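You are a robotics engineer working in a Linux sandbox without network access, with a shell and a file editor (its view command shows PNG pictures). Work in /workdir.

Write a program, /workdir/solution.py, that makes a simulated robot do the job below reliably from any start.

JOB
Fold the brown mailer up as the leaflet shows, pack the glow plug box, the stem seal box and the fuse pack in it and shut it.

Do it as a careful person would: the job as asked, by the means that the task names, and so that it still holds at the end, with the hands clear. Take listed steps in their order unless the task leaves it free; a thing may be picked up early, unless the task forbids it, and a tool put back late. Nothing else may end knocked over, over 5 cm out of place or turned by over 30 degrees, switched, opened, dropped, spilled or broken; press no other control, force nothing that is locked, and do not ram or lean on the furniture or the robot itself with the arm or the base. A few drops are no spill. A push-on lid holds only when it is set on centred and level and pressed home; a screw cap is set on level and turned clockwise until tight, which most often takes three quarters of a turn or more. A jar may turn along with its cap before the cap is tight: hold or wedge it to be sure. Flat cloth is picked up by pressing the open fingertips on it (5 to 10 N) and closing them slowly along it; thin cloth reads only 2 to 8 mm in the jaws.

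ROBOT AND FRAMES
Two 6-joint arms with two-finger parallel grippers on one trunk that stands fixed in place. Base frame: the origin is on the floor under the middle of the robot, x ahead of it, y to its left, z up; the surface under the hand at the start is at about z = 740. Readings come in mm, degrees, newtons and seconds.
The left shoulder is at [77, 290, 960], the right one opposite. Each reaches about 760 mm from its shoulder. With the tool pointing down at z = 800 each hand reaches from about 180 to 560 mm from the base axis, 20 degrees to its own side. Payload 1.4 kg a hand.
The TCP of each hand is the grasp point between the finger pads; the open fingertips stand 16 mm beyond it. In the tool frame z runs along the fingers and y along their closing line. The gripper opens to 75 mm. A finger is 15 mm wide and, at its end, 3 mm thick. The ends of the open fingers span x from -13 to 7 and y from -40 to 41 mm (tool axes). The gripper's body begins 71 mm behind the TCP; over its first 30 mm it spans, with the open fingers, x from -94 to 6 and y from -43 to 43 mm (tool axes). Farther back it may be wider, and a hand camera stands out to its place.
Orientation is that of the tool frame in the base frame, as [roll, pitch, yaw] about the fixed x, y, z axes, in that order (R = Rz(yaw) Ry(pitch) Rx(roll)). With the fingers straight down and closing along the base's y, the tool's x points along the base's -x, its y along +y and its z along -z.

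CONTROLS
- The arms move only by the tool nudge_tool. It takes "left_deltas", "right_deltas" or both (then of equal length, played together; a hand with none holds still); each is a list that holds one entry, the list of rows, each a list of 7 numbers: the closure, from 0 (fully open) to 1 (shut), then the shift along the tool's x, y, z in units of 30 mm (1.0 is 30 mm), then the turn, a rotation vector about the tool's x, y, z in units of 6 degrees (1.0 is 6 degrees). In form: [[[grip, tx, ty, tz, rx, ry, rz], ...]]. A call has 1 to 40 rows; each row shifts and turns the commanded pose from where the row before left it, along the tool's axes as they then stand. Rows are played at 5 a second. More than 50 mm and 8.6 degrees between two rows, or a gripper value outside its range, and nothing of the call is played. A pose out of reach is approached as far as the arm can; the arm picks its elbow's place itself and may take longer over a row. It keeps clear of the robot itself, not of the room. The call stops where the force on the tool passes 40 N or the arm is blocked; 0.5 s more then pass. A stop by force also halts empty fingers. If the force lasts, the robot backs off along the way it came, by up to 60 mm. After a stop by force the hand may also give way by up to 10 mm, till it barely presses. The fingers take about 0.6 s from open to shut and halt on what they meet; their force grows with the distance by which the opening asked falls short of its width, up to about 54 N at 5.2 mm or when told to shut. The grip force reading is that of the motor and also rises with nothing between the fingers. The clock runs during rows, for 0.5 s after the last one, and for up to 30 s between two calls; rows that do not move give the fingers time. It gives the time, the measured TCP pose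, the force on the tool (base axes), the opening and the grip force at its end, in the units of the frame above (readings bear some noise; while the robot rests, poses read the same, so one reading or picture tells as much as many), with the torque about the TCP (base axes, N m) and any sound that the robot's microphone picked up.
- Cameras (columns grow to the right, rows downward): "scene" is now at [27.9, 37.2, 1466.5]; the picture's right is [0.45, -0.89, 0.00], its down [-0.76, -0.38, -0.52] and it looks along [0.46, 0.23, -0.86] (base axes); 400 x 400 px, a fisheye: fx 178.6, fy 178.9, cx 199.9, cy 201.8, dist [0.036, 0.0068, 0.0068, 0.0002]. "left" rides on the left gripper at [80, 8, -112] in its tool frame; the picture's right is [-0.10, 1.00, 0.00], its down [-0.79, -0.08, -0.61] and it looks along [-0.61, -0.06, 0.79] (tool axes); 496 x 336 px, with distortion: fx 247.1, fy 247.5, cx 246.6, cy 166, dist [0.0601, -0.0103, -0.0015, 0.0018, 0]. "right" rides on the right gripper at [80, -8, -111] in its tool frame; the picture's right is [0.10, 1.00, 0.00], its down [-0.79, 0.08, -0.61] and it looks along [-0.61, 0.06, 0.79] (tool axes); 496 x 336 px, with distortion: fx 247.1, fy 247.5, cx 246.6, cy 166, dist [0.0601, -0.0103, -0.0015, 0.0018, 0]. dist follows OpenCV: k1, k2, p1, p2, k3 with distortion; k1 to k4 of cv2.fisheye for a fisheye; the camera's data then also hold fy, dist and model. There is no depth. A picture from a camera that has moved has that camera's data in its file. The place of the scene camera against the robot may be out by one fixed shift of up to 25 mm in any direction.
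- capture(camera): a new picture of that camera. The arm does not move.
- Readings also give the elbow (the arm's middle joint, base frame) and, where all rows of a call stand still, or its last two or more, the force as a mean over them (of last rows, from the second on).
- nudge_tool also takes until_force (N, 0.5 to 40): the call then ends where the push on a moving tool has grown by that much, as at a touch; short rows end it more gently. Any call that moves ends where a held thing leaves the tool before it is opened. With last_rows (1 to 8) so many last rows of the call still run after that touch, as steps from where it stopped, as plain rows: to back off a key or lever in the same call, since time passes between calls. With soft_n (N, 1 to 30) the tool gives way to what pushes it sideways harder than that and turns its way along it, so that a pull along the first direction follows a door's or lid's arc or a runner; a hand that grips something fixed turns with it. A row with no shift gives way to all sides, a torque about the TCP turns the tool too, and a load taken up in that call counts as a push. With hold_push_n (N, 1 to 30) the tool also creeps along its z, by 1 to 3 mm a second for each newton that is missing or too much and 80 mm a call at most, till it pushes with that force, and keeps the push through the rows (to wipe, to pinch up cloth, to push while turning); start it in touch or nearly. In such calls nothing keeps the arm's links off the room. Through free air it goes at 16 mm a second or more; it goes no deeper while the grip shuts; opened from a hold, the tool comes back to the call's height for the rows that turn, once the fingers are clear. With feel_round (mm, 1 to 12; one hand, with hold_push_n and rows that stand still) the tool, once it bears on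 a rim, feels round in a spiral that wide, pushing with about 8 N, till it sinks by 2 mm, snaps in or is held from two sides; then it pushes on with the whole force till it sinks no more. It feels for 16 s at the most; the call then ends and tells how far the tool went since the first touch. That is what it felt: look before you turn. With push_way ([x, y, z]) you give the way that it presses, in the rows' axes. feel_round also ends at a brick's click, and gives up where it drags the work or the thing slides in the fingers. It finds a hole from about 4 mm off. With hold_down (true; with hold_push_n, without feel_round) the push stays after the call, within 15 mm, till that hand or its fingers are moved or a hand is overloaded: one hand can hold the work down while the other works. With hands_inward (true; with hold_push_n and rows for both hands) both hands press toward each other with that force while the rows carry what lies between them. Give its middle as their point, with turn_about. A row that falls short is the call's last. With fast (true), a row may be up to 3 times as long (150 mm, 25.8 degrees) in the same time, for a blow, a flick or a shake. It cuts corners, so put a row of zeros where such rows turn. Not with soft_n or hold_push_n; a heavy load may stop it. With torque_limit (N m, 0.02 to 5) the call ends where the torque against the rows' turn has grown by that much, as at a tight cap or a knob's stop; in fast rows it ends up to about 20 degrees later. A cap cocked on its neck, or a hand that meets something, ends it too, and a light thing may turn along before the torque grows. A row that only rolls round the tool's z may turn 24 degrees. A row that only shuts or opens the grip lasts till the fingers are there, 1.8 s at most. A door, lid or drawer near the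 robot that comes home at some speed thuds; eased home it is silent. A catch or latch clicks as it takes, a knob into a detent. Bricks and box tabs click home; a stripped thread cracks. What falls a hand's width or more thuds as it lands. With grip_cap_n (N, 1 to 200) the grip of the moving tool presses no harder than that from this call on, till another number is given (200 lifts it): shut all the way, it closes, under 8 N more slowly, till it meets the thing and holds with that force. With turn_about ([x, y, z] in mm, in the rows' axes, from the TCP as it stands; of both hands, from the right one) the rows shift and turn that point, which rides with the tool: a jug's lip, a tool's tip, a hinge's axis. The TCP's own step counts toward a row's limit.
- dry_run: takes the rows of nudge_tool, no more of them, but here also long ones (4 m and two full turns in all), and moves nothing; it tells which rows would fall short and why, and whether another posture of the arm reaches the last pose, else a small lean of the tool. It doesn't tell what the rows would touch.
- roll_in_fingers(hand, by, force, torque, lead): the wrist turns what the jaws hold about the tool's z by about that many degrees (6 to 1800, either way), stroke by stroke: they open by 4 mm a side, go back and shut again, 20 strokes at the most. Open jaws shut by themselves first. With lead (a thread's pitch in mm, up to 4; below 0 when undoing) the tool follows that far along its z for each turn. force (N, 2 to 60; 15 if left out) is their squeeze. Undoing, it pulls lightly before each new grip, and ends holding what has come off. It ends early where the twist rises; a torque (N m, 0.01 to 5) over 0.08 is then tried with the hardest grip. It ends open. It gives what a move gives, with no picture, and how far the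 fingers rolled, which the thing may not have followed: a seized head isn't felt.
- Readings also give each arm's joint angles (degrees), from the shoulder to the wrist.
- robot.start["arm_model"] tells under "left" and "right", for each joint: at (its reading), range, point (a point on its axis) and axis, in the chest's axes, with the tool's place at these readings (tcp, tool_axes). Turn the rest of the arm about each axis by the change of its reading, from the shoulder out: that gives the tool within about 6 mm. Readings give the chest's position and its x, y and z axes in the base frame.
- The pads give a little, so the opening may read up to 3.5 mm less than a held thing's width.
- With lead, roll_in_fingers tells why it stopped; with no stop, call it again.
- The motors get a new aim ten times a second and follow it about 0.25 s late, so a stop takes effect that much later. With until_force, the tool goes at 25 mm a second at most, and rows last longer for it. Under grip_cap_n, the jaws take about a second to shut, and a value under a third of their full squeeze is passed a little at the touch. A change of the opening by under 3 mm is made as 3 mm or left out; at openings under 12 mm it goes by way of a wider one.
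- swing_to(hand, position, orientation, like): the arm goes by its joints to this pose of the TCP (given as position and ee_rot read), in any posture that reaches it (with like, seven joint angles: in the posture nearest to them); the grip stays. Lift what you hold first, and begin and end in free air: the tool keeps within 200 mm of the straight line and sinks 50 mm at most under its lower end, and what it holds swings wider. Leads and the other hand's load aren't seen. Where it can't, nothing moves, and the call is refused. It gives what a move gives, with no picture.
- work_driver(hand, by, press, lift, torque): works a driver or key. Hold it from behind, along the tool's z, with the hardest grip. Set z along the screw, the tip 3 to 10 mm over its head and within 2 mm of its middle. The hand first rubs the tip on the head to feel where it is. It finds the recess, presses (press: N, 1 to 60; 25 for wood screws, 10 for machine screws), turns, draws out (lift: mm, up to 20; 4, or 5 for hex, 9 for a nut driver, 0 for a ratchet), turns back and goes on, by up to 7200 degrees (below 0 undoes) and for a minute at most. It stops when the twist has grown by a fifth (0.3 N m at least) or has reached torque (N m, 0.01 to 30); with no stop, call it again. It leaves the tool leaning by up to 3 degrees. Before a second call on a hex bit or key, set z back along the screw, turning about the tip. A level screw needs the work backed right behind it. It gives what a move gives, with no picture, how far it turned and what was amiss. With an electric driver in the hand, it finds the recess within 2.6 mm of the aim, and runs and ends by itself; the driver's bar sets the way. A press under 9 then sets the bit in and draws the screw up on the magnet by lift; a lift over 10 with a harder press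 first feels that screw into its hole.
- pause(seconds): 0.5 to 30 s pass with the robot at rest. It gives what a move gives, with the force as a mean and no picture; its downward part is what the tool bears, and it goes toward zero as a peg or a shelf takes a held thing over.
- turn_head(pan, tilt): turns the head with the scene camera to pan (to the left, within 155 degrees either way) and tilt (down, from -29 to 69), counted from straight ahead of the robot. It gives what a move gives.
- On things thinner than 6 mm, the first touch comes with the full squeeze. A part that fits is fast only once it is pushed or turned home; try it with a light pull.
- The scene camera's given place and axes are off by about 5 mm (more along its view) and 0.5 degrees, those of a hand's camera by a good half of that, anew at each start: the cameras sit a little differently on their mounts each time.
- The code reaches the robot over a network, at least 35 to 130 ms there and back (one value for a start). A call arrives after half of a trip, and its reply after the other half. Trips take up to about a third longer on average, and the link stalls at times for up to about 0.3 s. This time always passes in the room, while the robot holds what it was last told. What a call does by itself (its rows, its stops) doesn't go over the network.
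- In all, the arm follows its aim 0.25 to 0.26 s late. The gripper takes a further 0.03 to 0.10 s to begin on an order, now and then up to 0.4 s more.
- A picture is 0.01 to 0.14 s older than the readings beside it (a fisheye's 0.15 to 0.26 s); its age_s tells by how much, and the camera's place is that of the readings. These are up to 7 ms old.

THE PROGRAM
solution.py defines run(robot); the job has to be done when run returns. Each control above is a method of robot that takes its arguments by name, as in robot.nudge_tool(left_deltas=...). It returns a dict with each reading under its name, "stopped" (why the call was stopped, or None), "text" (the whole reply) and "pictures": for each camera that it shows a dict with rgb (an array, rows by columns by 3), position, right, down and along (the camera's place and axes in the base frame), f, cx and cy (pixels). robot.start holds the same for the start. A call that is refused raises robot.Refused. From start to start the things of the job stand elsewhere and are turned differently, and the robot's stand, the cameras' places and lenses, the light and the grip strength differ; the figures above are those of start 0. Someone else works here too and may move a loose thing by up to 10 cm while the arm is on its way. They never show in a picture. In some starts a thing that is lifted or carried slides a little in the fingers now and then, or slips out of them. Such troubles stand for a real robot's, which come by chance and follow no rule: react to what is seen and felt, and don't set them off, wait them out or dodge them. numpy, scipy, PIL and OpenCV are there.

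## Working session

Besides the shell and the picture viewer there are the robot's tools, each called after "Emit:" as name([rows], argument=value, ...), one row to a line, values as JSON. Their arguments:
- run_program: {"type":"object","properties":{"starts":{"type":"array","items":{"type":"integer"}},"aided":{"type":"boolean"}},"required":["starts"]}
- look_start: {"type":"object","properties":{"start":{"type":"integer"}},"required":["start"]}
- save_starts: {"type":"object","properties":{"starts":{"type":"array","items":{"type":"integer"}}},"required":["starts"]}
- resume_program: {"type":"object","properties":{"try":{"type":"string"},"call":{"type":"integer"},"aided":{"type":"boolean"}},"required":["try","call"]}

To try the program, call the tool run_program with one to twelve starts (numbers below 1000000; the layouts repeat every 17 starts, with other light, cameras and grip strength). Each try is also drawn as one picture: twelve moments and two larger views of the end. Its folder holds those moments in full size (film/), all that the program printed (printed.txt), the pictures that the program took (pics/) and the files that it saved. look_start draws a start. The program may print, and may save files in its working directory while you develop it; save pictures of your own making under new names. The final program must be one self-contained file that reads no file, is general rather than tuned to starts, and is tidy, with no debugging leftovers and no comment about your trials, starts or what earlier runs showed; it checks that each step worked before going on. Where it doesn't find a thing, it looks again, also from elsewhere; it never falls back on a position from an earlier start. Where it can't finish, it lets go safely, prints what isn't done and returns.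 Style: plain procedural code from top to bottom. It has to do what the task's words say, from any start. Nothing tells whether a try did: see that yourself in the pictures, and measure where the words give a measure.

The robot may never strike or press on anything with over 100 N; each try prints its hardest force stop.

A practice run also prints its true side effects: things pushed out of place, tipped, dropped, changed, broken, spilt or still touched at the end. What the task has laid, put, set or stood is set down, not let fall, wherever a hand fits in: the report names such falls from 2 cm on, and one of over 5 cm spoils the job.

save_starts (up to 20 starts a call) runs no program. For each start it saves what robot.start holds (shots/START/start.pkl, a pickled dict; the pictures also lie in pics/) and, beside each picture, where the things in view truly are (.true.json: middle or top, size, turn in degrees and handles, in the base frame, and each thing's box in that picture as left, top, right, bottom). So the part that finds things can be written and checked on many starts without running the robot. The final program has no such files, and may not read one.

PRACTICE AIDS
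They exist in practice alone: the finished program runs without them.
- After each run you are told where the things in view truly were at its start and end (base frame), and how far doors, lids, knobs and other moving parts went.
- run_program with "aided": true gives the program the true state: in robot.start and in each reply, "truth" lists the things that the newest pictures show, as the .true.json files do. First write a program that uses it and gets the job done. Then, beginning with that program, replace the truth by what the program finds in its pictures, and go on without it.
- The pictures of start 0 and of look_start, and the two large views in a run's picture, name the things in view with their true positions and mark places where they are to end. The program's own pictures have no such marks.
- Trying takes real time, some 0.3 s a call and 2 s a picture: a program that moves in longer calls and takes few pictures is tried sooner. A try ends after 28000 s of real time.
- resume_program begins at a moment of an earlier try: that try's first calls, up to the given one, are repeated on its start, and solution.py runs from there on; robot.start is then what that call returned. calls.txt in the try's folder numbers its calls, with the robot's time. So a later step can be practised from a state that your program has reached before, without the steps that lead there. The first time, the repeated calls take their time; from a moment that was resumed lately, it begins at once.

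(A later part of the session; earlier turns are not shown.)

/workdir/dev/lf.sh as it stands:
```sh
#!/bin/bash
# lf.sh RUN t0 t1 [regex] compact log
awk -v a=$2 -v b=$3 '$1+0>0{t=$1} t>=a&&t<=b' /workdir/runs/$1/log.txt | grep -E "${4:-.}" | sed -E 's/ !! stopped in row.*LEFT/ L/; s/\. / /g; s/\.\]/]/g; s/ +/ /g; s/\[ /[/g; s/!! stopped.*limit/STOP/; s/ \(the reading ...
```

```bash
cd /workdir; grep -E "MARK (pack|flaps)" runs/070_start1761/log.txt | cut -c1-170; t=$(grep "MARK packed" runs/070_start1761/log.txt | sed -E 's/.* t ([0-9]+).*/\1/'); W=135 dev/lf.sh 070_start1761 $t $((t+185)) 'crease|tuck_in|press|hold_lid|pinch_e|meas' | head -32
```

```text
=== MARK packed t 1147.5 (417,4,-94) Lbe=90 Lfe=90 Li=91 Lo=90 Lt=88 B=89 Rbe=90 Rfe=90 Ri=89 Ro=90 Rt=91 F=89 own [417.   6. -94.]
=== MARK flaps t 1250.8 (416,2,-93) Lbe=90 Lfe=90 Li=91 Lo=90 Lt=88 Rw=92 tuck=49 B=89 Rbe=90 Rfe=90 Ri=89 Ro=90 Rt=90 F=90 Lw=92 own [418.   4. -94.]
1168 pinch_edge r[76 56 154] e[-1 -2 0] F[-1 -1 -1] o66 
1170 pinch_edge r[76 57 155] e[-1 -2 1] F[0 -1 -1] o2 B=90 lid=3
1171 hold_lid r[76 48 154] e[-1 -3 1] F[-0 -4 -0] o2 B=91 lid=6
1198 pinch_edge l[-48 38 233] e[2 -3 1] F[1 -3 1] o66 
1200 pinch_edge l[-48 41 235] e[2 -1 2] F[-1 -0 -1] o2 tuck=1
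1201 hold_lid l[-48 41 235] e[2 -1 2] F[-1 -0 -1] o2 tuck=0
1232 crease_tuc l[-47 13 194] e[3 -4 -0] F[1 1 -4] o2 box(417,2,-94) B=89 F=90 lid=2 tuck=86
1240 crease_tuc l[-48 22 218] e[2 1 0] F[0 0 -0] o2 box(416,2,-93) lid=0 tuck=54
1259 tuck_in r[15 43 235] e[6 -8 1] F[-2 1 -3] o59 lid=-1 tuck=59
1265 tuck_in r[8 -36 155] e[2 -1 3] F[-1 1 -6] o56 box(437,6,-91) lid=42 tuck=62
1273 tuck_in l[-1 88 42] e[-1 17 -0] F[2 -10 -2] o0 box(438,6,-91) B=91 tuck=59
1274 tuck_in r[9 -39 153] e[3 -3 1] F[-1 1 -4] o56 l[-1 88 42] e[-1 20 -0] F[3 -11 -3] o0 lid=44
1275 tuck_in r[10 -42 147] e[3 -7 1] F[-3 6 -7] o52 l[0 87 42] e[0 19 0] F[4 -0 -1] o0 box(437,6,-91) lid=47
1276 tuck_in r[11 -48 138] e[5 -15 -3] F[0 5 -8] o52 l[-0 87 42] e[-0 19 0] F[2 -9 -3] o0 lid=53
1278 tuck_in r[11 -49 132] e[5 -18 -6] F[-0 5 -6] o48 l[-0 87 42] e[-0 19 0] F[2 -2 -0] o0 box(436,6,-91) lid=55 tuck=58
1278 tuck_in r[12 -45 128] e[6 -16 -8] F[-1 7 -7] o44 l[1 87 43] e[1 19 1] F[3 -4 -1] o0 box(437,5,-90) lid=56 tuck=61
1280 tuck_in r[14 -41 125] e[8 -13 -9] F[-2 7 -8] o44 l[0 88 44] e[0 20 2] F[3 -4 -2] o0 box(440,5,-88) B=90 lid=57 tuck=65
1281 tuck_in r[15 -31 126] e[9 -6 -6] F[-2 9 -9] o40 l[-0 89 45] e[-0 21 3] F[3 -3 -3] o0 box(442,4,-86) Lw=91 lid=54 tuck=74
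1282 tuck_in r[16 -35 118] e[10 -5 -7] F[-3 9 -7] o40 l[0 88 45] e[0 20 3] F[0 -11 -5] o0 B=91 lid=57 tuck=75
1284 tuck_in r[17 -40 108] e[11 -6 -8] F[-4 8 -6] o40 l[0 88 45] e[0 20 3] F[2 -3 -4] o0 lid=62 tuck=72
1285 tuck_in r[17 -44 99] e[11 -5 -10] F[-3 6 -5] o40 l[1 88 45] e[1 20 3] F[2 -12 -5] o0 lid=67 tuck=69
1286 tuck_in r[17 -47 91] e[11 -5 -11] F[-6 5 -4] o40 l[1 88 45] e[1 20 3] F[5 -0 -3] o0 lid=71 tuck=65
1287 tuck_in r[17 -49 85] e[11 -5 -9] F[-3 3 -4] o37 l[1 88 45] e[1 20 3] F[4 -4 -4] o0 box(441,4,-86) lid=74 tuck=62
1289 tuck_in r[12 -58 85] e[7 0 -2] F[-3 2 -1] o42 l[1 92 44] e[1 9 2] F[2 5 -1] o0 box(443,5,-86) lid=79 tuck=52
1293 tuck_in l[-167 68 65] e[3 0 -2] F[-0 -6 1] o0 box(441,7,-85)
1299 press_lid r[10 -64 71] e[5 -4 -3] F[-2 0 -3] o42 lid=85
1308 press_lid r[5 -59 65] e[0 1 3] F[-4 3 -11] o42 box(447,11,-85) F=91 lid=86 tuck=54
1311 press_lid r[5 -59 90] e[0 1 -2] F[0 -1 2] o42 lid=75 tuck=51
1313 press_lid r[135 -87 172] e[-0 3 0] F[2 -1 -0] o42 lid=55 tuck=49
measured [444 10.5 -86.2] {} 65 of 161
measured [446.5 11 -85.6] {'lid': 56, 'tuck': 48} 300 of 528
```

```bash
cd /workdir && ls && wc -l src/*
```

```text
bak
dev
pics
runs
shots
solution.py
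src
start0
tmp
  314 src/10_base.py
  381 src/20_vision.py
   89 src/25_cartons.py
   84 src/30_steps.py
   89 src/35_carry.py
  161 src/37_room.py
  159 src/40_walls.py
  265 src/50_sides.py
   46 src/60_pack.py
  160 src/70_lid.py
   41 src/90_run.py
   57 src/devhead.py
 1846 total
```

```bash
cd /workdir && cat src/10_base.py
```

```text
"""Fold a roll-end mailer, pack three small cartons into it and shut it.

Lengths are in mm, angles in degrees, forces in newtons. The box frame has its origin on the
table under the middle of the mailer's bottom, X to the right, Y toward the lid and Z up.
A side is +1 (right) or -1 (left); it names a hand as well as a half of the mailer.
"""
import re
from contextlib import suppress
from functools import lru_cache

import cv2
import numpy as np
from scipy.ndimage import minimum_filter
from scipy.spatial import cKDTree

TABLE = 740.0
HANDS = {-1: "left", 1: "right"}
X, Y, Z = np.eye(3)
TIP = 16.0 * Z
HAND_CORNERS = np.array([(88, 0, -118), (-94, 43, -60), (-94, -43, -60), (6, 43, -60), (6, -43, -60), (-44, 0, -150)])
JOINTS = [0, 1, 3, 4, 5, 6]
STIFFNESS = np.array([380.0, 400.0, 400.0, 15.0, 14.0, 10.0])
SAG = np.array([0.0, -0.25, 0.45, 1.3, 0.1, 1.4])
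HOME_POSTURE = np.array([0.0, 30.0, 85.0, 65.0, 90.0, 0.0])
EASY_POSTURE = np.array([10.0, 20.0, 90.0, 50.0, 90.0, 0.0])

# What is known so far: readings, commands, the calibration, the mailer's place and its folds.
now = {}


class GiveUp(Exception):
    """A step cannot be finished."""


# ---------------------------------------------------------------- geometry

def vec(*values):
    return np.array(values, float)


def unit(v):
    return np.asarray(v, float) / np.linalg.norm(v)


def sin(degrees):
    return np.sin(np.radians(degrees))


def cos(degrees):
    return np.cos(np.radians(degrees))


def rot(turn):
    """Rotation matrix of a rotation vector in degrees."""
    return cv2.Rodrigues(np.radians(np.asarray(turn, float)))[0]


def turn_of(matrix):
    """Rotation vector of a rotation matrix, in degrees."""
    return np.degrees(cv2.Rodrigues(np.ascontiguousarray(matrix))[0].ravel())


def aim(pointing, slant):
    """Tool axes from where the fingers point and where their slanted side faces."""
    z = unit(pointing)
    y = unit(np.cross(slant, z))
    return np.column_stack([np.cross(y, z), y, z])


def box_frame():
    x, y, yaw = now["box"]
    return vec(x, y, TABLE), rot(yaw * Z)


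def to_box(point):
    origin, axes = box_frame()
    return (point - origin) @ axes


# ---------------------------------------------------------------- the arms

def arm_chain(side, angles):
    """TCP, tool axes, joint axes and joint points of an arm at these joint angles."""
    model = now["arm_model"][HANDS[side]]
    turned, shift, axes, points = np.eye(3), now["chest"], [], []
    for angle, j in zip(angles, JOINTS):
        axis, point = unit(model["axis"][j]), vec(*model["point"][j])
        axes.append(turned @ axis)
        points.append(turned @ point + shift)
        step = rot(axis * (angle - model["at"][j]))
        shift, turned = turned @ (point - step @ point) + shift, turned @ step
    tool = turned @ np.array(model["tool_axes"]).T
    return turned @ model["tcp"] + shift, tool, np.array(axes), np.array(points)


def arm_angles(side, place, tool, angles=EASY_POSTURE):
    """Joint angles that bring the TCP to a pose."""
    for _ in range(60):
        tcp, axes_now, axes, points = arm_chain(side, angles)
        miss = np.r_[place - tcp, 200 * np.radians(turn_of(tool @ axes_now.T))]
        if np.linalg.norm(miss) < 0.5:
            break
        slope = np.vstack([np.cross(axes, tcp - points).T, 200 * axes.T])
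        step = np.linalg.solve(slope.T @ slope + 25 * np.eye(6), slope.T @ miss)
        angles = angles + np.degrees(step) * min(1, 0.4 / np.abs(step).max())
        angles[2] = max(angles[2], 8)
    return angles


def arm_errors(side, calibration):
    """An arm's share of the calibration: joint offsets, camera mount, and the TCP's error in the home posture."""
    return np.split(calibration[:15] if side < 0 else calibration[15:30], [6, 12])


@lru_cache
def home_slopes(side):
    """How far a degree of each joint moves the TCP in the home posture."""
    tcp, _, axes, points = arm_chain(side, HOME_POSTURE)
    return np.radians(np.cross(axes, tcp - points))


def arm_shift(side, angles, calibration):
    """The rigid motion (turn, shift) from where the hand is read to where it truly is."""
    offsets, _, shift = arm_errors(side, calibration)
    tcp, tool, axes, points = arm_chain(side, angles)
    lever = np.cross(axes, points - tcp - tool @ vec(-20, 0, -110))[:, 2] / 300
    turned, shift = np.eye(3), shift - offsets @ home_slopes(side)
    for axis, point, error in zip(axes, points, offsets + SAG * lever):
        step = rot(axis * error)
        shift, turned = turned @ (point - step @ point) + shift, turned @ step
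    return turned, shift


def read_pose(side, reading):
    """TCP, tool axes and joint angles as a reading gives them."""
    hand = HANDS[side]
    roll, pitch, yaw = reading[hand + "_ee_rot"]
    tool = rot(yaw * Z) @ rot(pitch * Y) @ rot(roll * X)
    return vec(*reading[hand + "_position"]), tool, vec(*reading[hand + "_joint angles"])[JOINTS]


def tip_of(side, offset=(0, 0, 0)):
    """Where the middle of the fingertips (or a point beside it) now is, in the box frame."""
    tcp, tool, angles = read_pose(side, now["reading"])
    turned, shift = arm_shift(side, angles, now["calibration"])
    return to_box(turned @ (tcp + tool @ (TIP + offset)) + shift)


def opening_of(side):
    return now["reading"][HANDS[side] + "_opening"]


def has_card(side):
    return 1 < opening_of(side) < 9


def command_for(side, tip, tool, push, angles):
    """The command that truly brings the fingertips to a pose and lets them push with a force."""
    wanted = tip - tool @ TIP
    place, axes_read = wanted, tool
    for _ in range(2):
        angles = arm_angles(side, place, axes_read, angles)
        turned, shift = arm_shift(side, angles, now["calibration"])
        place, axes_read = (wanted - shift) @ turned, turned.T @ tool
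    _, _, axes, points = arm_chain(side, angles)
    give = np.cross(axes, tip - points) @ push / 1000 / STIFFNESS
    return place + give @ np.cross(axes, place - points), rot(np.degrees(give @ axes)) @ axes_read, angles


def take_stock(side):
    """Go on from where a hand is, as at the start or after a call that ended early."""
    tcp, tool, angles = read_pose(side, now["reading"])
    turned, shift = arm_shift(side, angles, now["calibration"])
    opening = now["goal"][side][2] if side in now["goal"] else opening_of(side)
    now["command"][side] = tcp, tool, angles
    now["goal"][side] = turned @ (tcp + tool @ TIP) + shift, turned @ tool, opening, np.zeros(3)


def pose(tip, tool, opening, push=(0, 0, 0)):
    """A waypoint from fingertip place, tool axes, opening and push, all in the box frame."""
    origin, axes = box_frame()
    return origin + axes @ vec(*tip), axes @ tool, opening, axes @ vec(*push)


def shifted(side, by, opening=None):
    """The hand's last waypoint, shifted along the box's axes and without a push."""
    tip, tool, last_opening, _ = now["goal"][side]
    return tip + box_frame()[1] @ vec(*by), tool, last_opening if opening is None else opening, np.zeros(3)


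def beside(waypoint, by):
    """A waypoint shifted along the box's axes."""
    return waypoint[0] + box_frame()[1] @ vec(*by), *waypoint[1:]


def lag_of(side):
    """How far the fingertips have stayed behind their last waypoint, along the box's axes."""
    return to_box(now["goal"][side][0]) - tip_of(side)


def between(a, b, share):
    tool = a[1] @ rot(share * turn_of(a[1].T @ b[1]))
    return a[0] + share * (b[0] - a[0]), tool, b[2], a[3] + share * (b[3] - a[3])


def fine_steps(paths, step, turn):
    """Cut the hands' ways through their waypoints into short steps, as many for each hand."""
    paths = {side: [now["goal"][side]] + (path if isinstance(path, list) else [path])
             for side, path in paths.items()}
    goals = {side: [] for side in paths}
    for leg in range(1, max(map(len, paths.values()))):
        ends = {side: (path[min(leg, len(path)) - 1], path[min(leg, len(path) - 1)]) for side, path in paths.items()}
        count = max(max(np.linalg.norm(b[0] - a[0]) / step, np.linalg.norm(turn_of(a[1].T @ b[1])) / turn,
                        np.linalg.norm(b[3] - a[3]) / 6, 1) for a, b in ends.values())
        count = int(np.ceil(count - 1e-6))
        for side, (a, b) in ends.items():
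            goals[side] += [between(a, b, (i + 1) / count) for i in range(count)]
    return goals


def rows_for(goals):
    """Each hand's rows for these steps, and for each row the number of its step."""
    rows, steps = {side: [] for side in goals}, []
    for number, batch in enumerate(zip(*goals.values())):
        starts = {side: now["command"][side] for side in goals}
        for side, goal in zip(goals, batch):
            now["goal"][side] = goal
            now["command"][side] = command_for(side, goal[0], goal[1], goal[3], starts[side][2])
        spans = {side: (now["command"][side][0] - start[0], turn_of(start[1].T @ now["command"][side][1]))
                 for side, start in starts.items()}
        parts = int(max(max(np.linalg.norm(s) / 48, np.linalg.norm(t) / 8.4) for s, t in spans.values())) + 1
        steps += [number] * parts
        for side, (shift, turning) in spans.items():
            grip = float(np.clip(1 - now["goal"][side][2] / 75, 0, 1))
            for part in range(parts):
                axes = starts[side][1] @ rot(turning * part / parts)
                rows[side].append([grip, *(shift @ axes / parts / 30).tolist(), *(turning / parts / 6).tolist()])
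    return rows, steps


def move(paths, step=30.0, turn=7.0, rest=0, **options):
    """Play waypoints for one hand or both, in step with each other. Tells whether all was played."""
    goals = fine_steps(paths, step, turn)
    rows, steps = rows_for(goals)
    steps += steps[-1:] * rest
    for own in rows.values():
        own += [[own[-1][0]] + [0.0] * 6] * rest
    for first in range(0, len(steps), 40):
        deltas = {HANDS[side] + "_deltas": [own[first:first + 40]] for side, own in rows.items()}
        reading = now["reading"] = now["robot"].nudge_tool(**deltas, **options)
        now["clicks"] += reading["text"].count("click")
        if not reading["stopped"] and "short by" not in reading["text"]:
            continue
        report(paths, True)  #dev
        idle = {side: now["goal"][side] for side in HANDS if side not in paths}
        for side in HANDS if reading["stopped"] else paths:
            take_stock(side)
        let_slip = re.search(r"in row (\d+).*left the tool", reading["text"])
        short = re.search(r"row (\d+):.*short by ([\d.]+) mm and ([\d.]+) deg", reading["text"])
        if short and (float(short[2]) > 30 or float(short[3]) > 12):
            raise GiveUp("a hand cannot reach far enough")
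        if let_slip or short:
            reached = steps[first + int((let_slip or short)[1]) - 1] + (not let_slip)
            if reached <= steps[-1]:
                return move({**idle, **{side: own[reached:] for side, own in goals.items()}}, step, turn, rest, **options)
        if any(goal[3].any() for goal in idle.values()):
            move(idle)
        return False
    report(paths)  #dev
    return True


def travel(goals):
    """Take hands through free air by turning all joints evenly, which keeps the joints off their ends."""
    paths = {}
    for side, (tip, tool, opening, push) in goals.items():
        stations = np.linspace(now["command"][side][2], arm_angles(side, tip - tool @ TIP, tool), 6)[1:-1]
        poses = [arm_chain(side, angles)[:2] for angles in stations]
        paths[side] = [(tcp + axes @ TIP, axes, opening, push) for tcp, axes in poses] + [goals[side]]
    return move(paths, step=45, rest=1)


def push_of(side):
    """The force with which a hand pushes, in the box frame."""
    return -vec(*now["reading"][HANDS[side] + "_contact_force"]) @ box_frame()[1]


def bear_down(side, force, depth=25.0):
    """Lower a hand till it presses down with a force. Tells whether it came to press within a depth."""
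    while force + push_of(side)[2] > 2:
        drop = min((force + push_of(side)[2]) / 4, 3)
        depth -= drop
        if depth < 0:
            return False
        move({side: shifted(side, -drop * Z)}, rest=1)
    return True


def set_jaws(side, opening, rest=3, **options):
    move({side: (*now["goal"][side][:2], opening, now["goal"][side][3])}, rest=rest, **options)


def joint_room(side, waypoint):
    """How many degrees all joints keep from their ends at a waypoint; below zero if it is out of reach."""
    tcp, tool, angles = command_for(side, *waypoint[:2], np.zeros(3), EASY_POSTURE)
    low, high = np.array(now["arm_model"][HANDS[side]]["range"])[JOINTS].T
    x, y, z = (tcp + HAND_CORNERS @ tool.T).T
    at_trunk = np.any((x < 190) & (np.abs(y) < 470) & (z < 880))
    too_far = np.linalg.norm(arm_chain(side, angles)[0] - tcp) > 8
    return min(*(angles - low), *(high - angles), angles[2] - 15) - 80 * (at_trunk or too_far)


def wait(seconds):
    now["reading"] = now["robot"].pause(seconds=seconds)
```

```bash
cd /workdir && cat src/50_sides.py
```

```text
# ---------------------------------------------------------------- ears and side walls

NEAR_PLACE, FAR_PLACE = vec(375, 0, -90), vec(414, 8, -93)


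def front_grip(side, angle, along, lean, clear=0.0):
    """Fingertip place and tool axes for pinching the front wall's top edge on one side of its middle."""
    axes, shift = panel_frames({"front": angle})["front"]
    tool = aim(axes @ (-side * sin(lean), cos(lean), 0), -side * X)
    return axes @ (side * along, -114, 1.5) + shift - clear * tool[:, 2], tool


def view_from_side(side):
    """A picture of the mailer from a hand that stands beside it."""
    travel({side: pose((side * 235, 0, 130), leaning(side, 8, -side * X + 0.15 * -Y), 75)})
    return take_view(side)


def view_from_above(side, along):
    """A picture of the mailer from a hand high over one of its sides; the hand is parked again after it."""
    travel({side: pose((side * 170, along, 200), leaning(side, 20, -side * X), 75)})
    view = take_view(side)
    travel({side: parked(side)})
    return view


def look_closely(doubts):
    """Measure the mailer's place, and the folds in doubts, from the head and from both sides."""
    measure([locate({})] + [view_from_side(side) for side in HANDS], doubts, (8, 8, 3), (18, 12, 8, 5, 4, 3))


def release_front(side):
    move({side: backed_off(side, 0, 46)}, rest=3)
    move({side: backed_off(side, 50)}, step=15)
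    withdraw(side, (side * 60, 0, 60))
    now["folds"]["front"] = 88 if ("inner", 1) in now["folds"] else FRONT_AT_REST


def hold_front(side, place, along=70, lean=28):
    """Pinch the front wall, set it upright and slide the mailer to a place. That grip holds the whole mailer."""
    for off in (0, -12, 10):
        angle = now["folds"]["front"] + off
        tip, tool = front_grip(side, angle, along, lean, 45)
        travel({side: pose(tip + vec(side * 80, 0, 70), tool, 50)})
        move({side: [pose(tip, tool, 50), pose(*front_grip(side, angle, along, lean), 50)]}, step=12, rest=1)
        set_jaws(side, 0, 4)
        if has_card(side):
            now["box"], now["folds"]["front"] = place.copy(), 88
            move({side: pose(*front_grip(side, 90, along, lean), 0)}, step=8, turn=3, rest=2)
            measure([take_view(0)], {"back": 5}, (6, 6, 2), (12, 8, 5, 4, 3))
            return
        note("RETRY hold")  #dev
        release_front(side)
        locate({"back": 5})
    raise GiveUp("the front wall could not be held")


def ear_pusher(side, wall, angle, wall_angle):
    """A waypoint with the shut fingers against the outside of an ear that stands at this angle."""
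    way = 1 if wall == "back" else -1
    tip = on_panel((wall + " ear", side), (side * 145, way * 91.5, -4.5), {wall: wall_angle, (wall + " ear", side): angle})
    if wall == "front":
        return pose(tip, leaning(side, 36, -side * X), 0)
    swing = np.interp(angle, (20, 90, 150), (4, 30, 46))
    tail = cos(swing) * side * X - sin(swing) * Y
    return pose(tip, aim(-sin(47) * tail - cos(47) * Z, cos(swing) * Y + sin(swing) * side * X), 0)


def fold_ear(side, wall):
    """Sweep an ear inward, far enough that it springs back to square."""
    upright = now["folds"][wall]
    outside, yielded, seen_from = (-24, upright, 60) if wall == "front" else (-34, upright - 8, -70)
    start = ear_pusher(side, wall, outside, upright)
    for _ in range(3):
        travel({side: beside(start, (side * 110, -10, 70))})
        move({side: [beside(start, (side * 45, 0, 10)), start]}, step=20)
        move({side: [ear_pusher(side, wall, angle, upright) for angle in range(-10, 100, 12)]}, step=6, rest=1)
        move({side: [ear_pusher(side, wall, angle, yielded) for angle in range(114, 175, 12)]}, step=6, rest=3)
        move({side: [ear_pusher(side, wall, angle, upright) for angle in range(150, 50, -15)]}, step=10)
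        now["folds"][wall + " ear", side] = 84
        move({side: shifted(side, (side * 80, 0, 50))}, step=20)
        if sticks_out(view_from_above(side, seen_from), {(wall + " ear", side): 15}) < 0.5:
            return
        note("RETRY ear")  #dev
    raise GiveUp(f"an ear of the {wall} wall could not be folded in")


def side_tool(side, lean):
    """Tool axes that shut across a side wall, lean out to that side, and keep clear of the lid."""
    axes = rot(-side * lean * -Y) @ rot(22 * X)
    return aim(axes @ -Z, axes @ Y)


def inner_wall_point(side, outer, curl, depth=44):
    """A point on the outside of the inner side wall, when the side is raised and curled so far."""
    return on_panel(("inner", side), (side * (183 + depth), -8, 0),
                    {("outer", side): outer, ("top", side): curl / 2, ("inner", side): curl / 2})


def scoop_side(side):
    """Tilt the mailer by the held front wall and get a finger under the side that hangs free."""
    low, held = side_tool(side, 58), now["goal"][-side]
    tilted = held[0] + 15 * Z, rot(box_frame()[1] @ (-5 * side * Y)) @ held[1], *held[2:]
    travel({side: pose((side * 290, -8, 90), low, 0)})
    move({side: pose((side * 275, -8, 16), low, 0), -side: tilted}, step=20, rest=2)
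    move({side: pose((side * 225, -8, 16), low, 0)}, step=12)
    move({side: pose(inner_wall_point(side, 15, 10), low, 0), -side: held}, step=8)


def raise_side(side):
    """Bend a side up to the ears, so that it stays half raised."""
    path = [pose(inner_wall_point(side, outer, 10), side_tool(side, lean), 0)
            for outer, lean in [(30, 58), (45, 56), (60, 54), (75, 52), (90, 52)]]
    move({side: path + path[-2::-1]}, step=10)
    now["folds"]["outer", side] = 45
    move({side: shifted(side, (side * 50, 0, 0))}, step=20)
    withdraw(side, (side * 20, 0, 70))


def ear_clamp(side, back, height=0.0, push=(0, 0, 0), roll=0.0):
    """A waypoint with the open fingers' slanted sides across the top edges of both ears of a side."""
    tool = rot(-roll * X) @ aim((-side * cos(40), 0, -sin(40)), -Z)
    edge = on_panel(("back ear", side), (side * 123, 130.7, 1.5), {"back": back, ("back ear", side): 88})
    return pose(edge - rot(-roll * X) @ (40 * Y) + height * Z + tool @ (18, 0, 18), tool, 75, push)


def clamp_ears(side):
    """Draw the back wall upright by its ear and keep both walls so by pressing on their ears."""
    back = now["folds"]["back"]
    above = ear_clamp(side, back, 30, roll=4)
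    travel({side: beside(above, (side * 90, -20, 50))})
    move({side: [above, ear_clamp(side, back, 8, roll=4)]}, step=15, rest=1)
    move({side: ear_clamp(side, back, 0, (0, -6, -11), 4)}, step=3, rest=1)
    move({side: [ear_clamp(side, angle, 0, (0, -4, -12), 4) for angle in np.linspace(back, 94, 6)]}, step=4, rest=1)
    wanted, angle = tip_of(side)[1] + 11, 87
    for _ in range(5):
        move({side: ear_clamp(side, angle, 0, -12 * Z, 4)}, step=3, rest=1)
        short = wanted - tip_of(side)[1]
        if short < 1:
            break
        angle -= short / 1.5
    move({side: ear_clamp(side, angle, 0, -12 * Z)}, step=3, rest=1)
    now["folds"]["back"] = 88


def cupped(side, curl, height, push):
    """A waypoint with one fingertip on the curled inner wall and the other against the outer wall."""
    inner, outer = inner_wall_point(side, 90, curl, 42), vec(side * 104.5, -8, height)
    span = inner - outer
    lean = np.degrees(np.arctan2(span[2], abs(span[0])))
    return pose((inner + outer) / 2, side_tool(side, lean), np.linalg.norm(span), -side * push * X)


def roll_side(side):
    """With a finger under a side, raise it and roll its inner half over the ears."""
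    now["clicks"] = 0
    path = [finger(inner_wall_point(side, outer, curl), -side * X, side_tool(side, lean), opening)
            for outer, curl, lean, opening in [(25, 17, 58, 0), (40, 24, 58, 0), (55, 30, 55, 0), (70, 30, 52, 15),
                                               (85, 30, 52, 35), (90, 45, 52, 55)]]
    move({side: path}, step=8, rest=1)
    path = [cupped(side, curl, height, 2) for curl, height in
            [(60, 55), (75, 52), (90, 50), (105, 47), (120, 43), (135, 38), (150, 33)]]
    move({side: path}, step=4, rest=1)
    now["folds"].update({"front": 88, ("outer", side): 90, ("top", side): 90, ("inner", side): 90})


def straddle_side(side):
    """Squeeze a rolled side flat, then set the palm on its top, with the fingers astride it."""
    level, palm, middle = side_tool(side, -2), rot(35 * X) @ aim(-Z, Y), side * 99.7
    move({side: [pose((side * 86, -8, 26), level, 36), pose((side * 85, -8, 12), level, 39)]}, step=4, rest=1)
    move({side: [pose((side * (105 - opening / 2), -8, 12), level, opening) for opening in (33, 27, 21, 15)]}, step=2)
    move({side: pose((middle, -8, 12), level, 0)}, step=3, rest=4)
    now["box"][:2] += box_frame()[1][:2, 0] * (tip_of(side)[0] - middle)
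    move({side: pose((middle, -8, 12), level, 22)}, rest=2)
    move({side: [pose((middle, -4, 24), level, 22), pose((middle, 18, 28), palm, 22), pose((middle, 18, 18), palm, 15)]},
         step=6, turn=4, rest=1)
    bear_down(side, 9)


def pinch_under_palm(side, resting, depth, opening):
    """Press the palm deeper than where it rests on a side, and pinch the side once."""
    move({side: beside(resting, -depth * Z)}, rest=1)
    set_jaws(side, opening, 4)
    set_jaws(side, 15, 2)


def seat_tabs(side):
    """Pinch a side under the palm till its tabs find their slots and press them home. Tells whether they clicked."""
    resting = now["goal"][side]
    for depth, opening in [(depth, opening) for depth in (0, 2, 4) for opening in (8, 9, 6, 0)]:
        if now["clicks"] < 2:
            pinch_under_palm(side, resting, depth, opening)
    for _ in range(2):
        pinch_under_palm(side, resting, 5.5, 0)
    move({side: resting})
    return now["clicks"] > 0


def leave_side(side):
    move({side: shifted(side, 11 * Z, 30)}, step=5, rest=1)
    move({side: backed_off(side, 75)}, step=15)
    withdraw(side, (side * 80, 0, 30))


def fold_ears():
    """Fold in the ears of each side while the other hand holds the front wall, and start the right side up."""
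    for side in HANDS:
        hold_front(-side, NEAR_PLACE)
        fold_ear(side, "front")
        measure([take_view(0)], {"back": 10})
        fold_ear(side, "back")
        if side > 0:
            scoop_side(side)
            raise_side(side)
        release_front(-side)
        locate({"back": 10, ("outer", 1): 10} if side > 0 else {"back": 10})


def lock_right_side():
    """Roll the right side in while the left hand keeps both walls upright."""
    hold_front(1, NEAR_PLACE, 50, 15)
    clamp_ears(-1)
    release_front(1)
    low = side_tool(1, 58)
    travel({1: pose((290, -8, 90), low, 0)})
    move({1: [pose((280, -8, 28), low, 0), pose((225, -8, 28), low, 0)]}, step=15)
    roll_side(1)
    set_jaws(-1, 60)
    straddle_side(1)
    if not seat_tabs(1):
        note("RETRY seat")  #dev
        set_jaws(-1, 50)
        if not seat_tabs(1):
            raise GiveUp("the tabs of the right side do not click in")
    leave_side(1)
    move({-1: shifted(-1, (-12, -8, 24))}, step=10)
    withdraw(-1, (-80, -15, 40))
    locate({"back": 5})


def lock_left_side():
    hold_front(1, FAR_PLACE, 58, 22)
    scoop_side(-1)
    roll_side(-1)
    straddle_side(-1)
    if not (seat_tabs(-1) or seat_tabs(-1)):
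        raise GiveUp("the tabs of the left side do not click in")
    leave_side(-1)
    release_front(1)
    locate({"back": 5})


def keep_in_place():
    """Slide the folded mailer back to its place if it has been shifted."""
    locate({})
    miss = now["box"] - FAR_PLACE
    if np.hypot(*miss[:2]) > 25 or abs(miss[2]) > 8:
        note("RETRY place", now["box"])  #dev
        look_closely({})
        travel({-1: parked(-1)})
        hold_front(1, FAR_PLACE, 58, 22)
        release_front(1)
        locate({})
```

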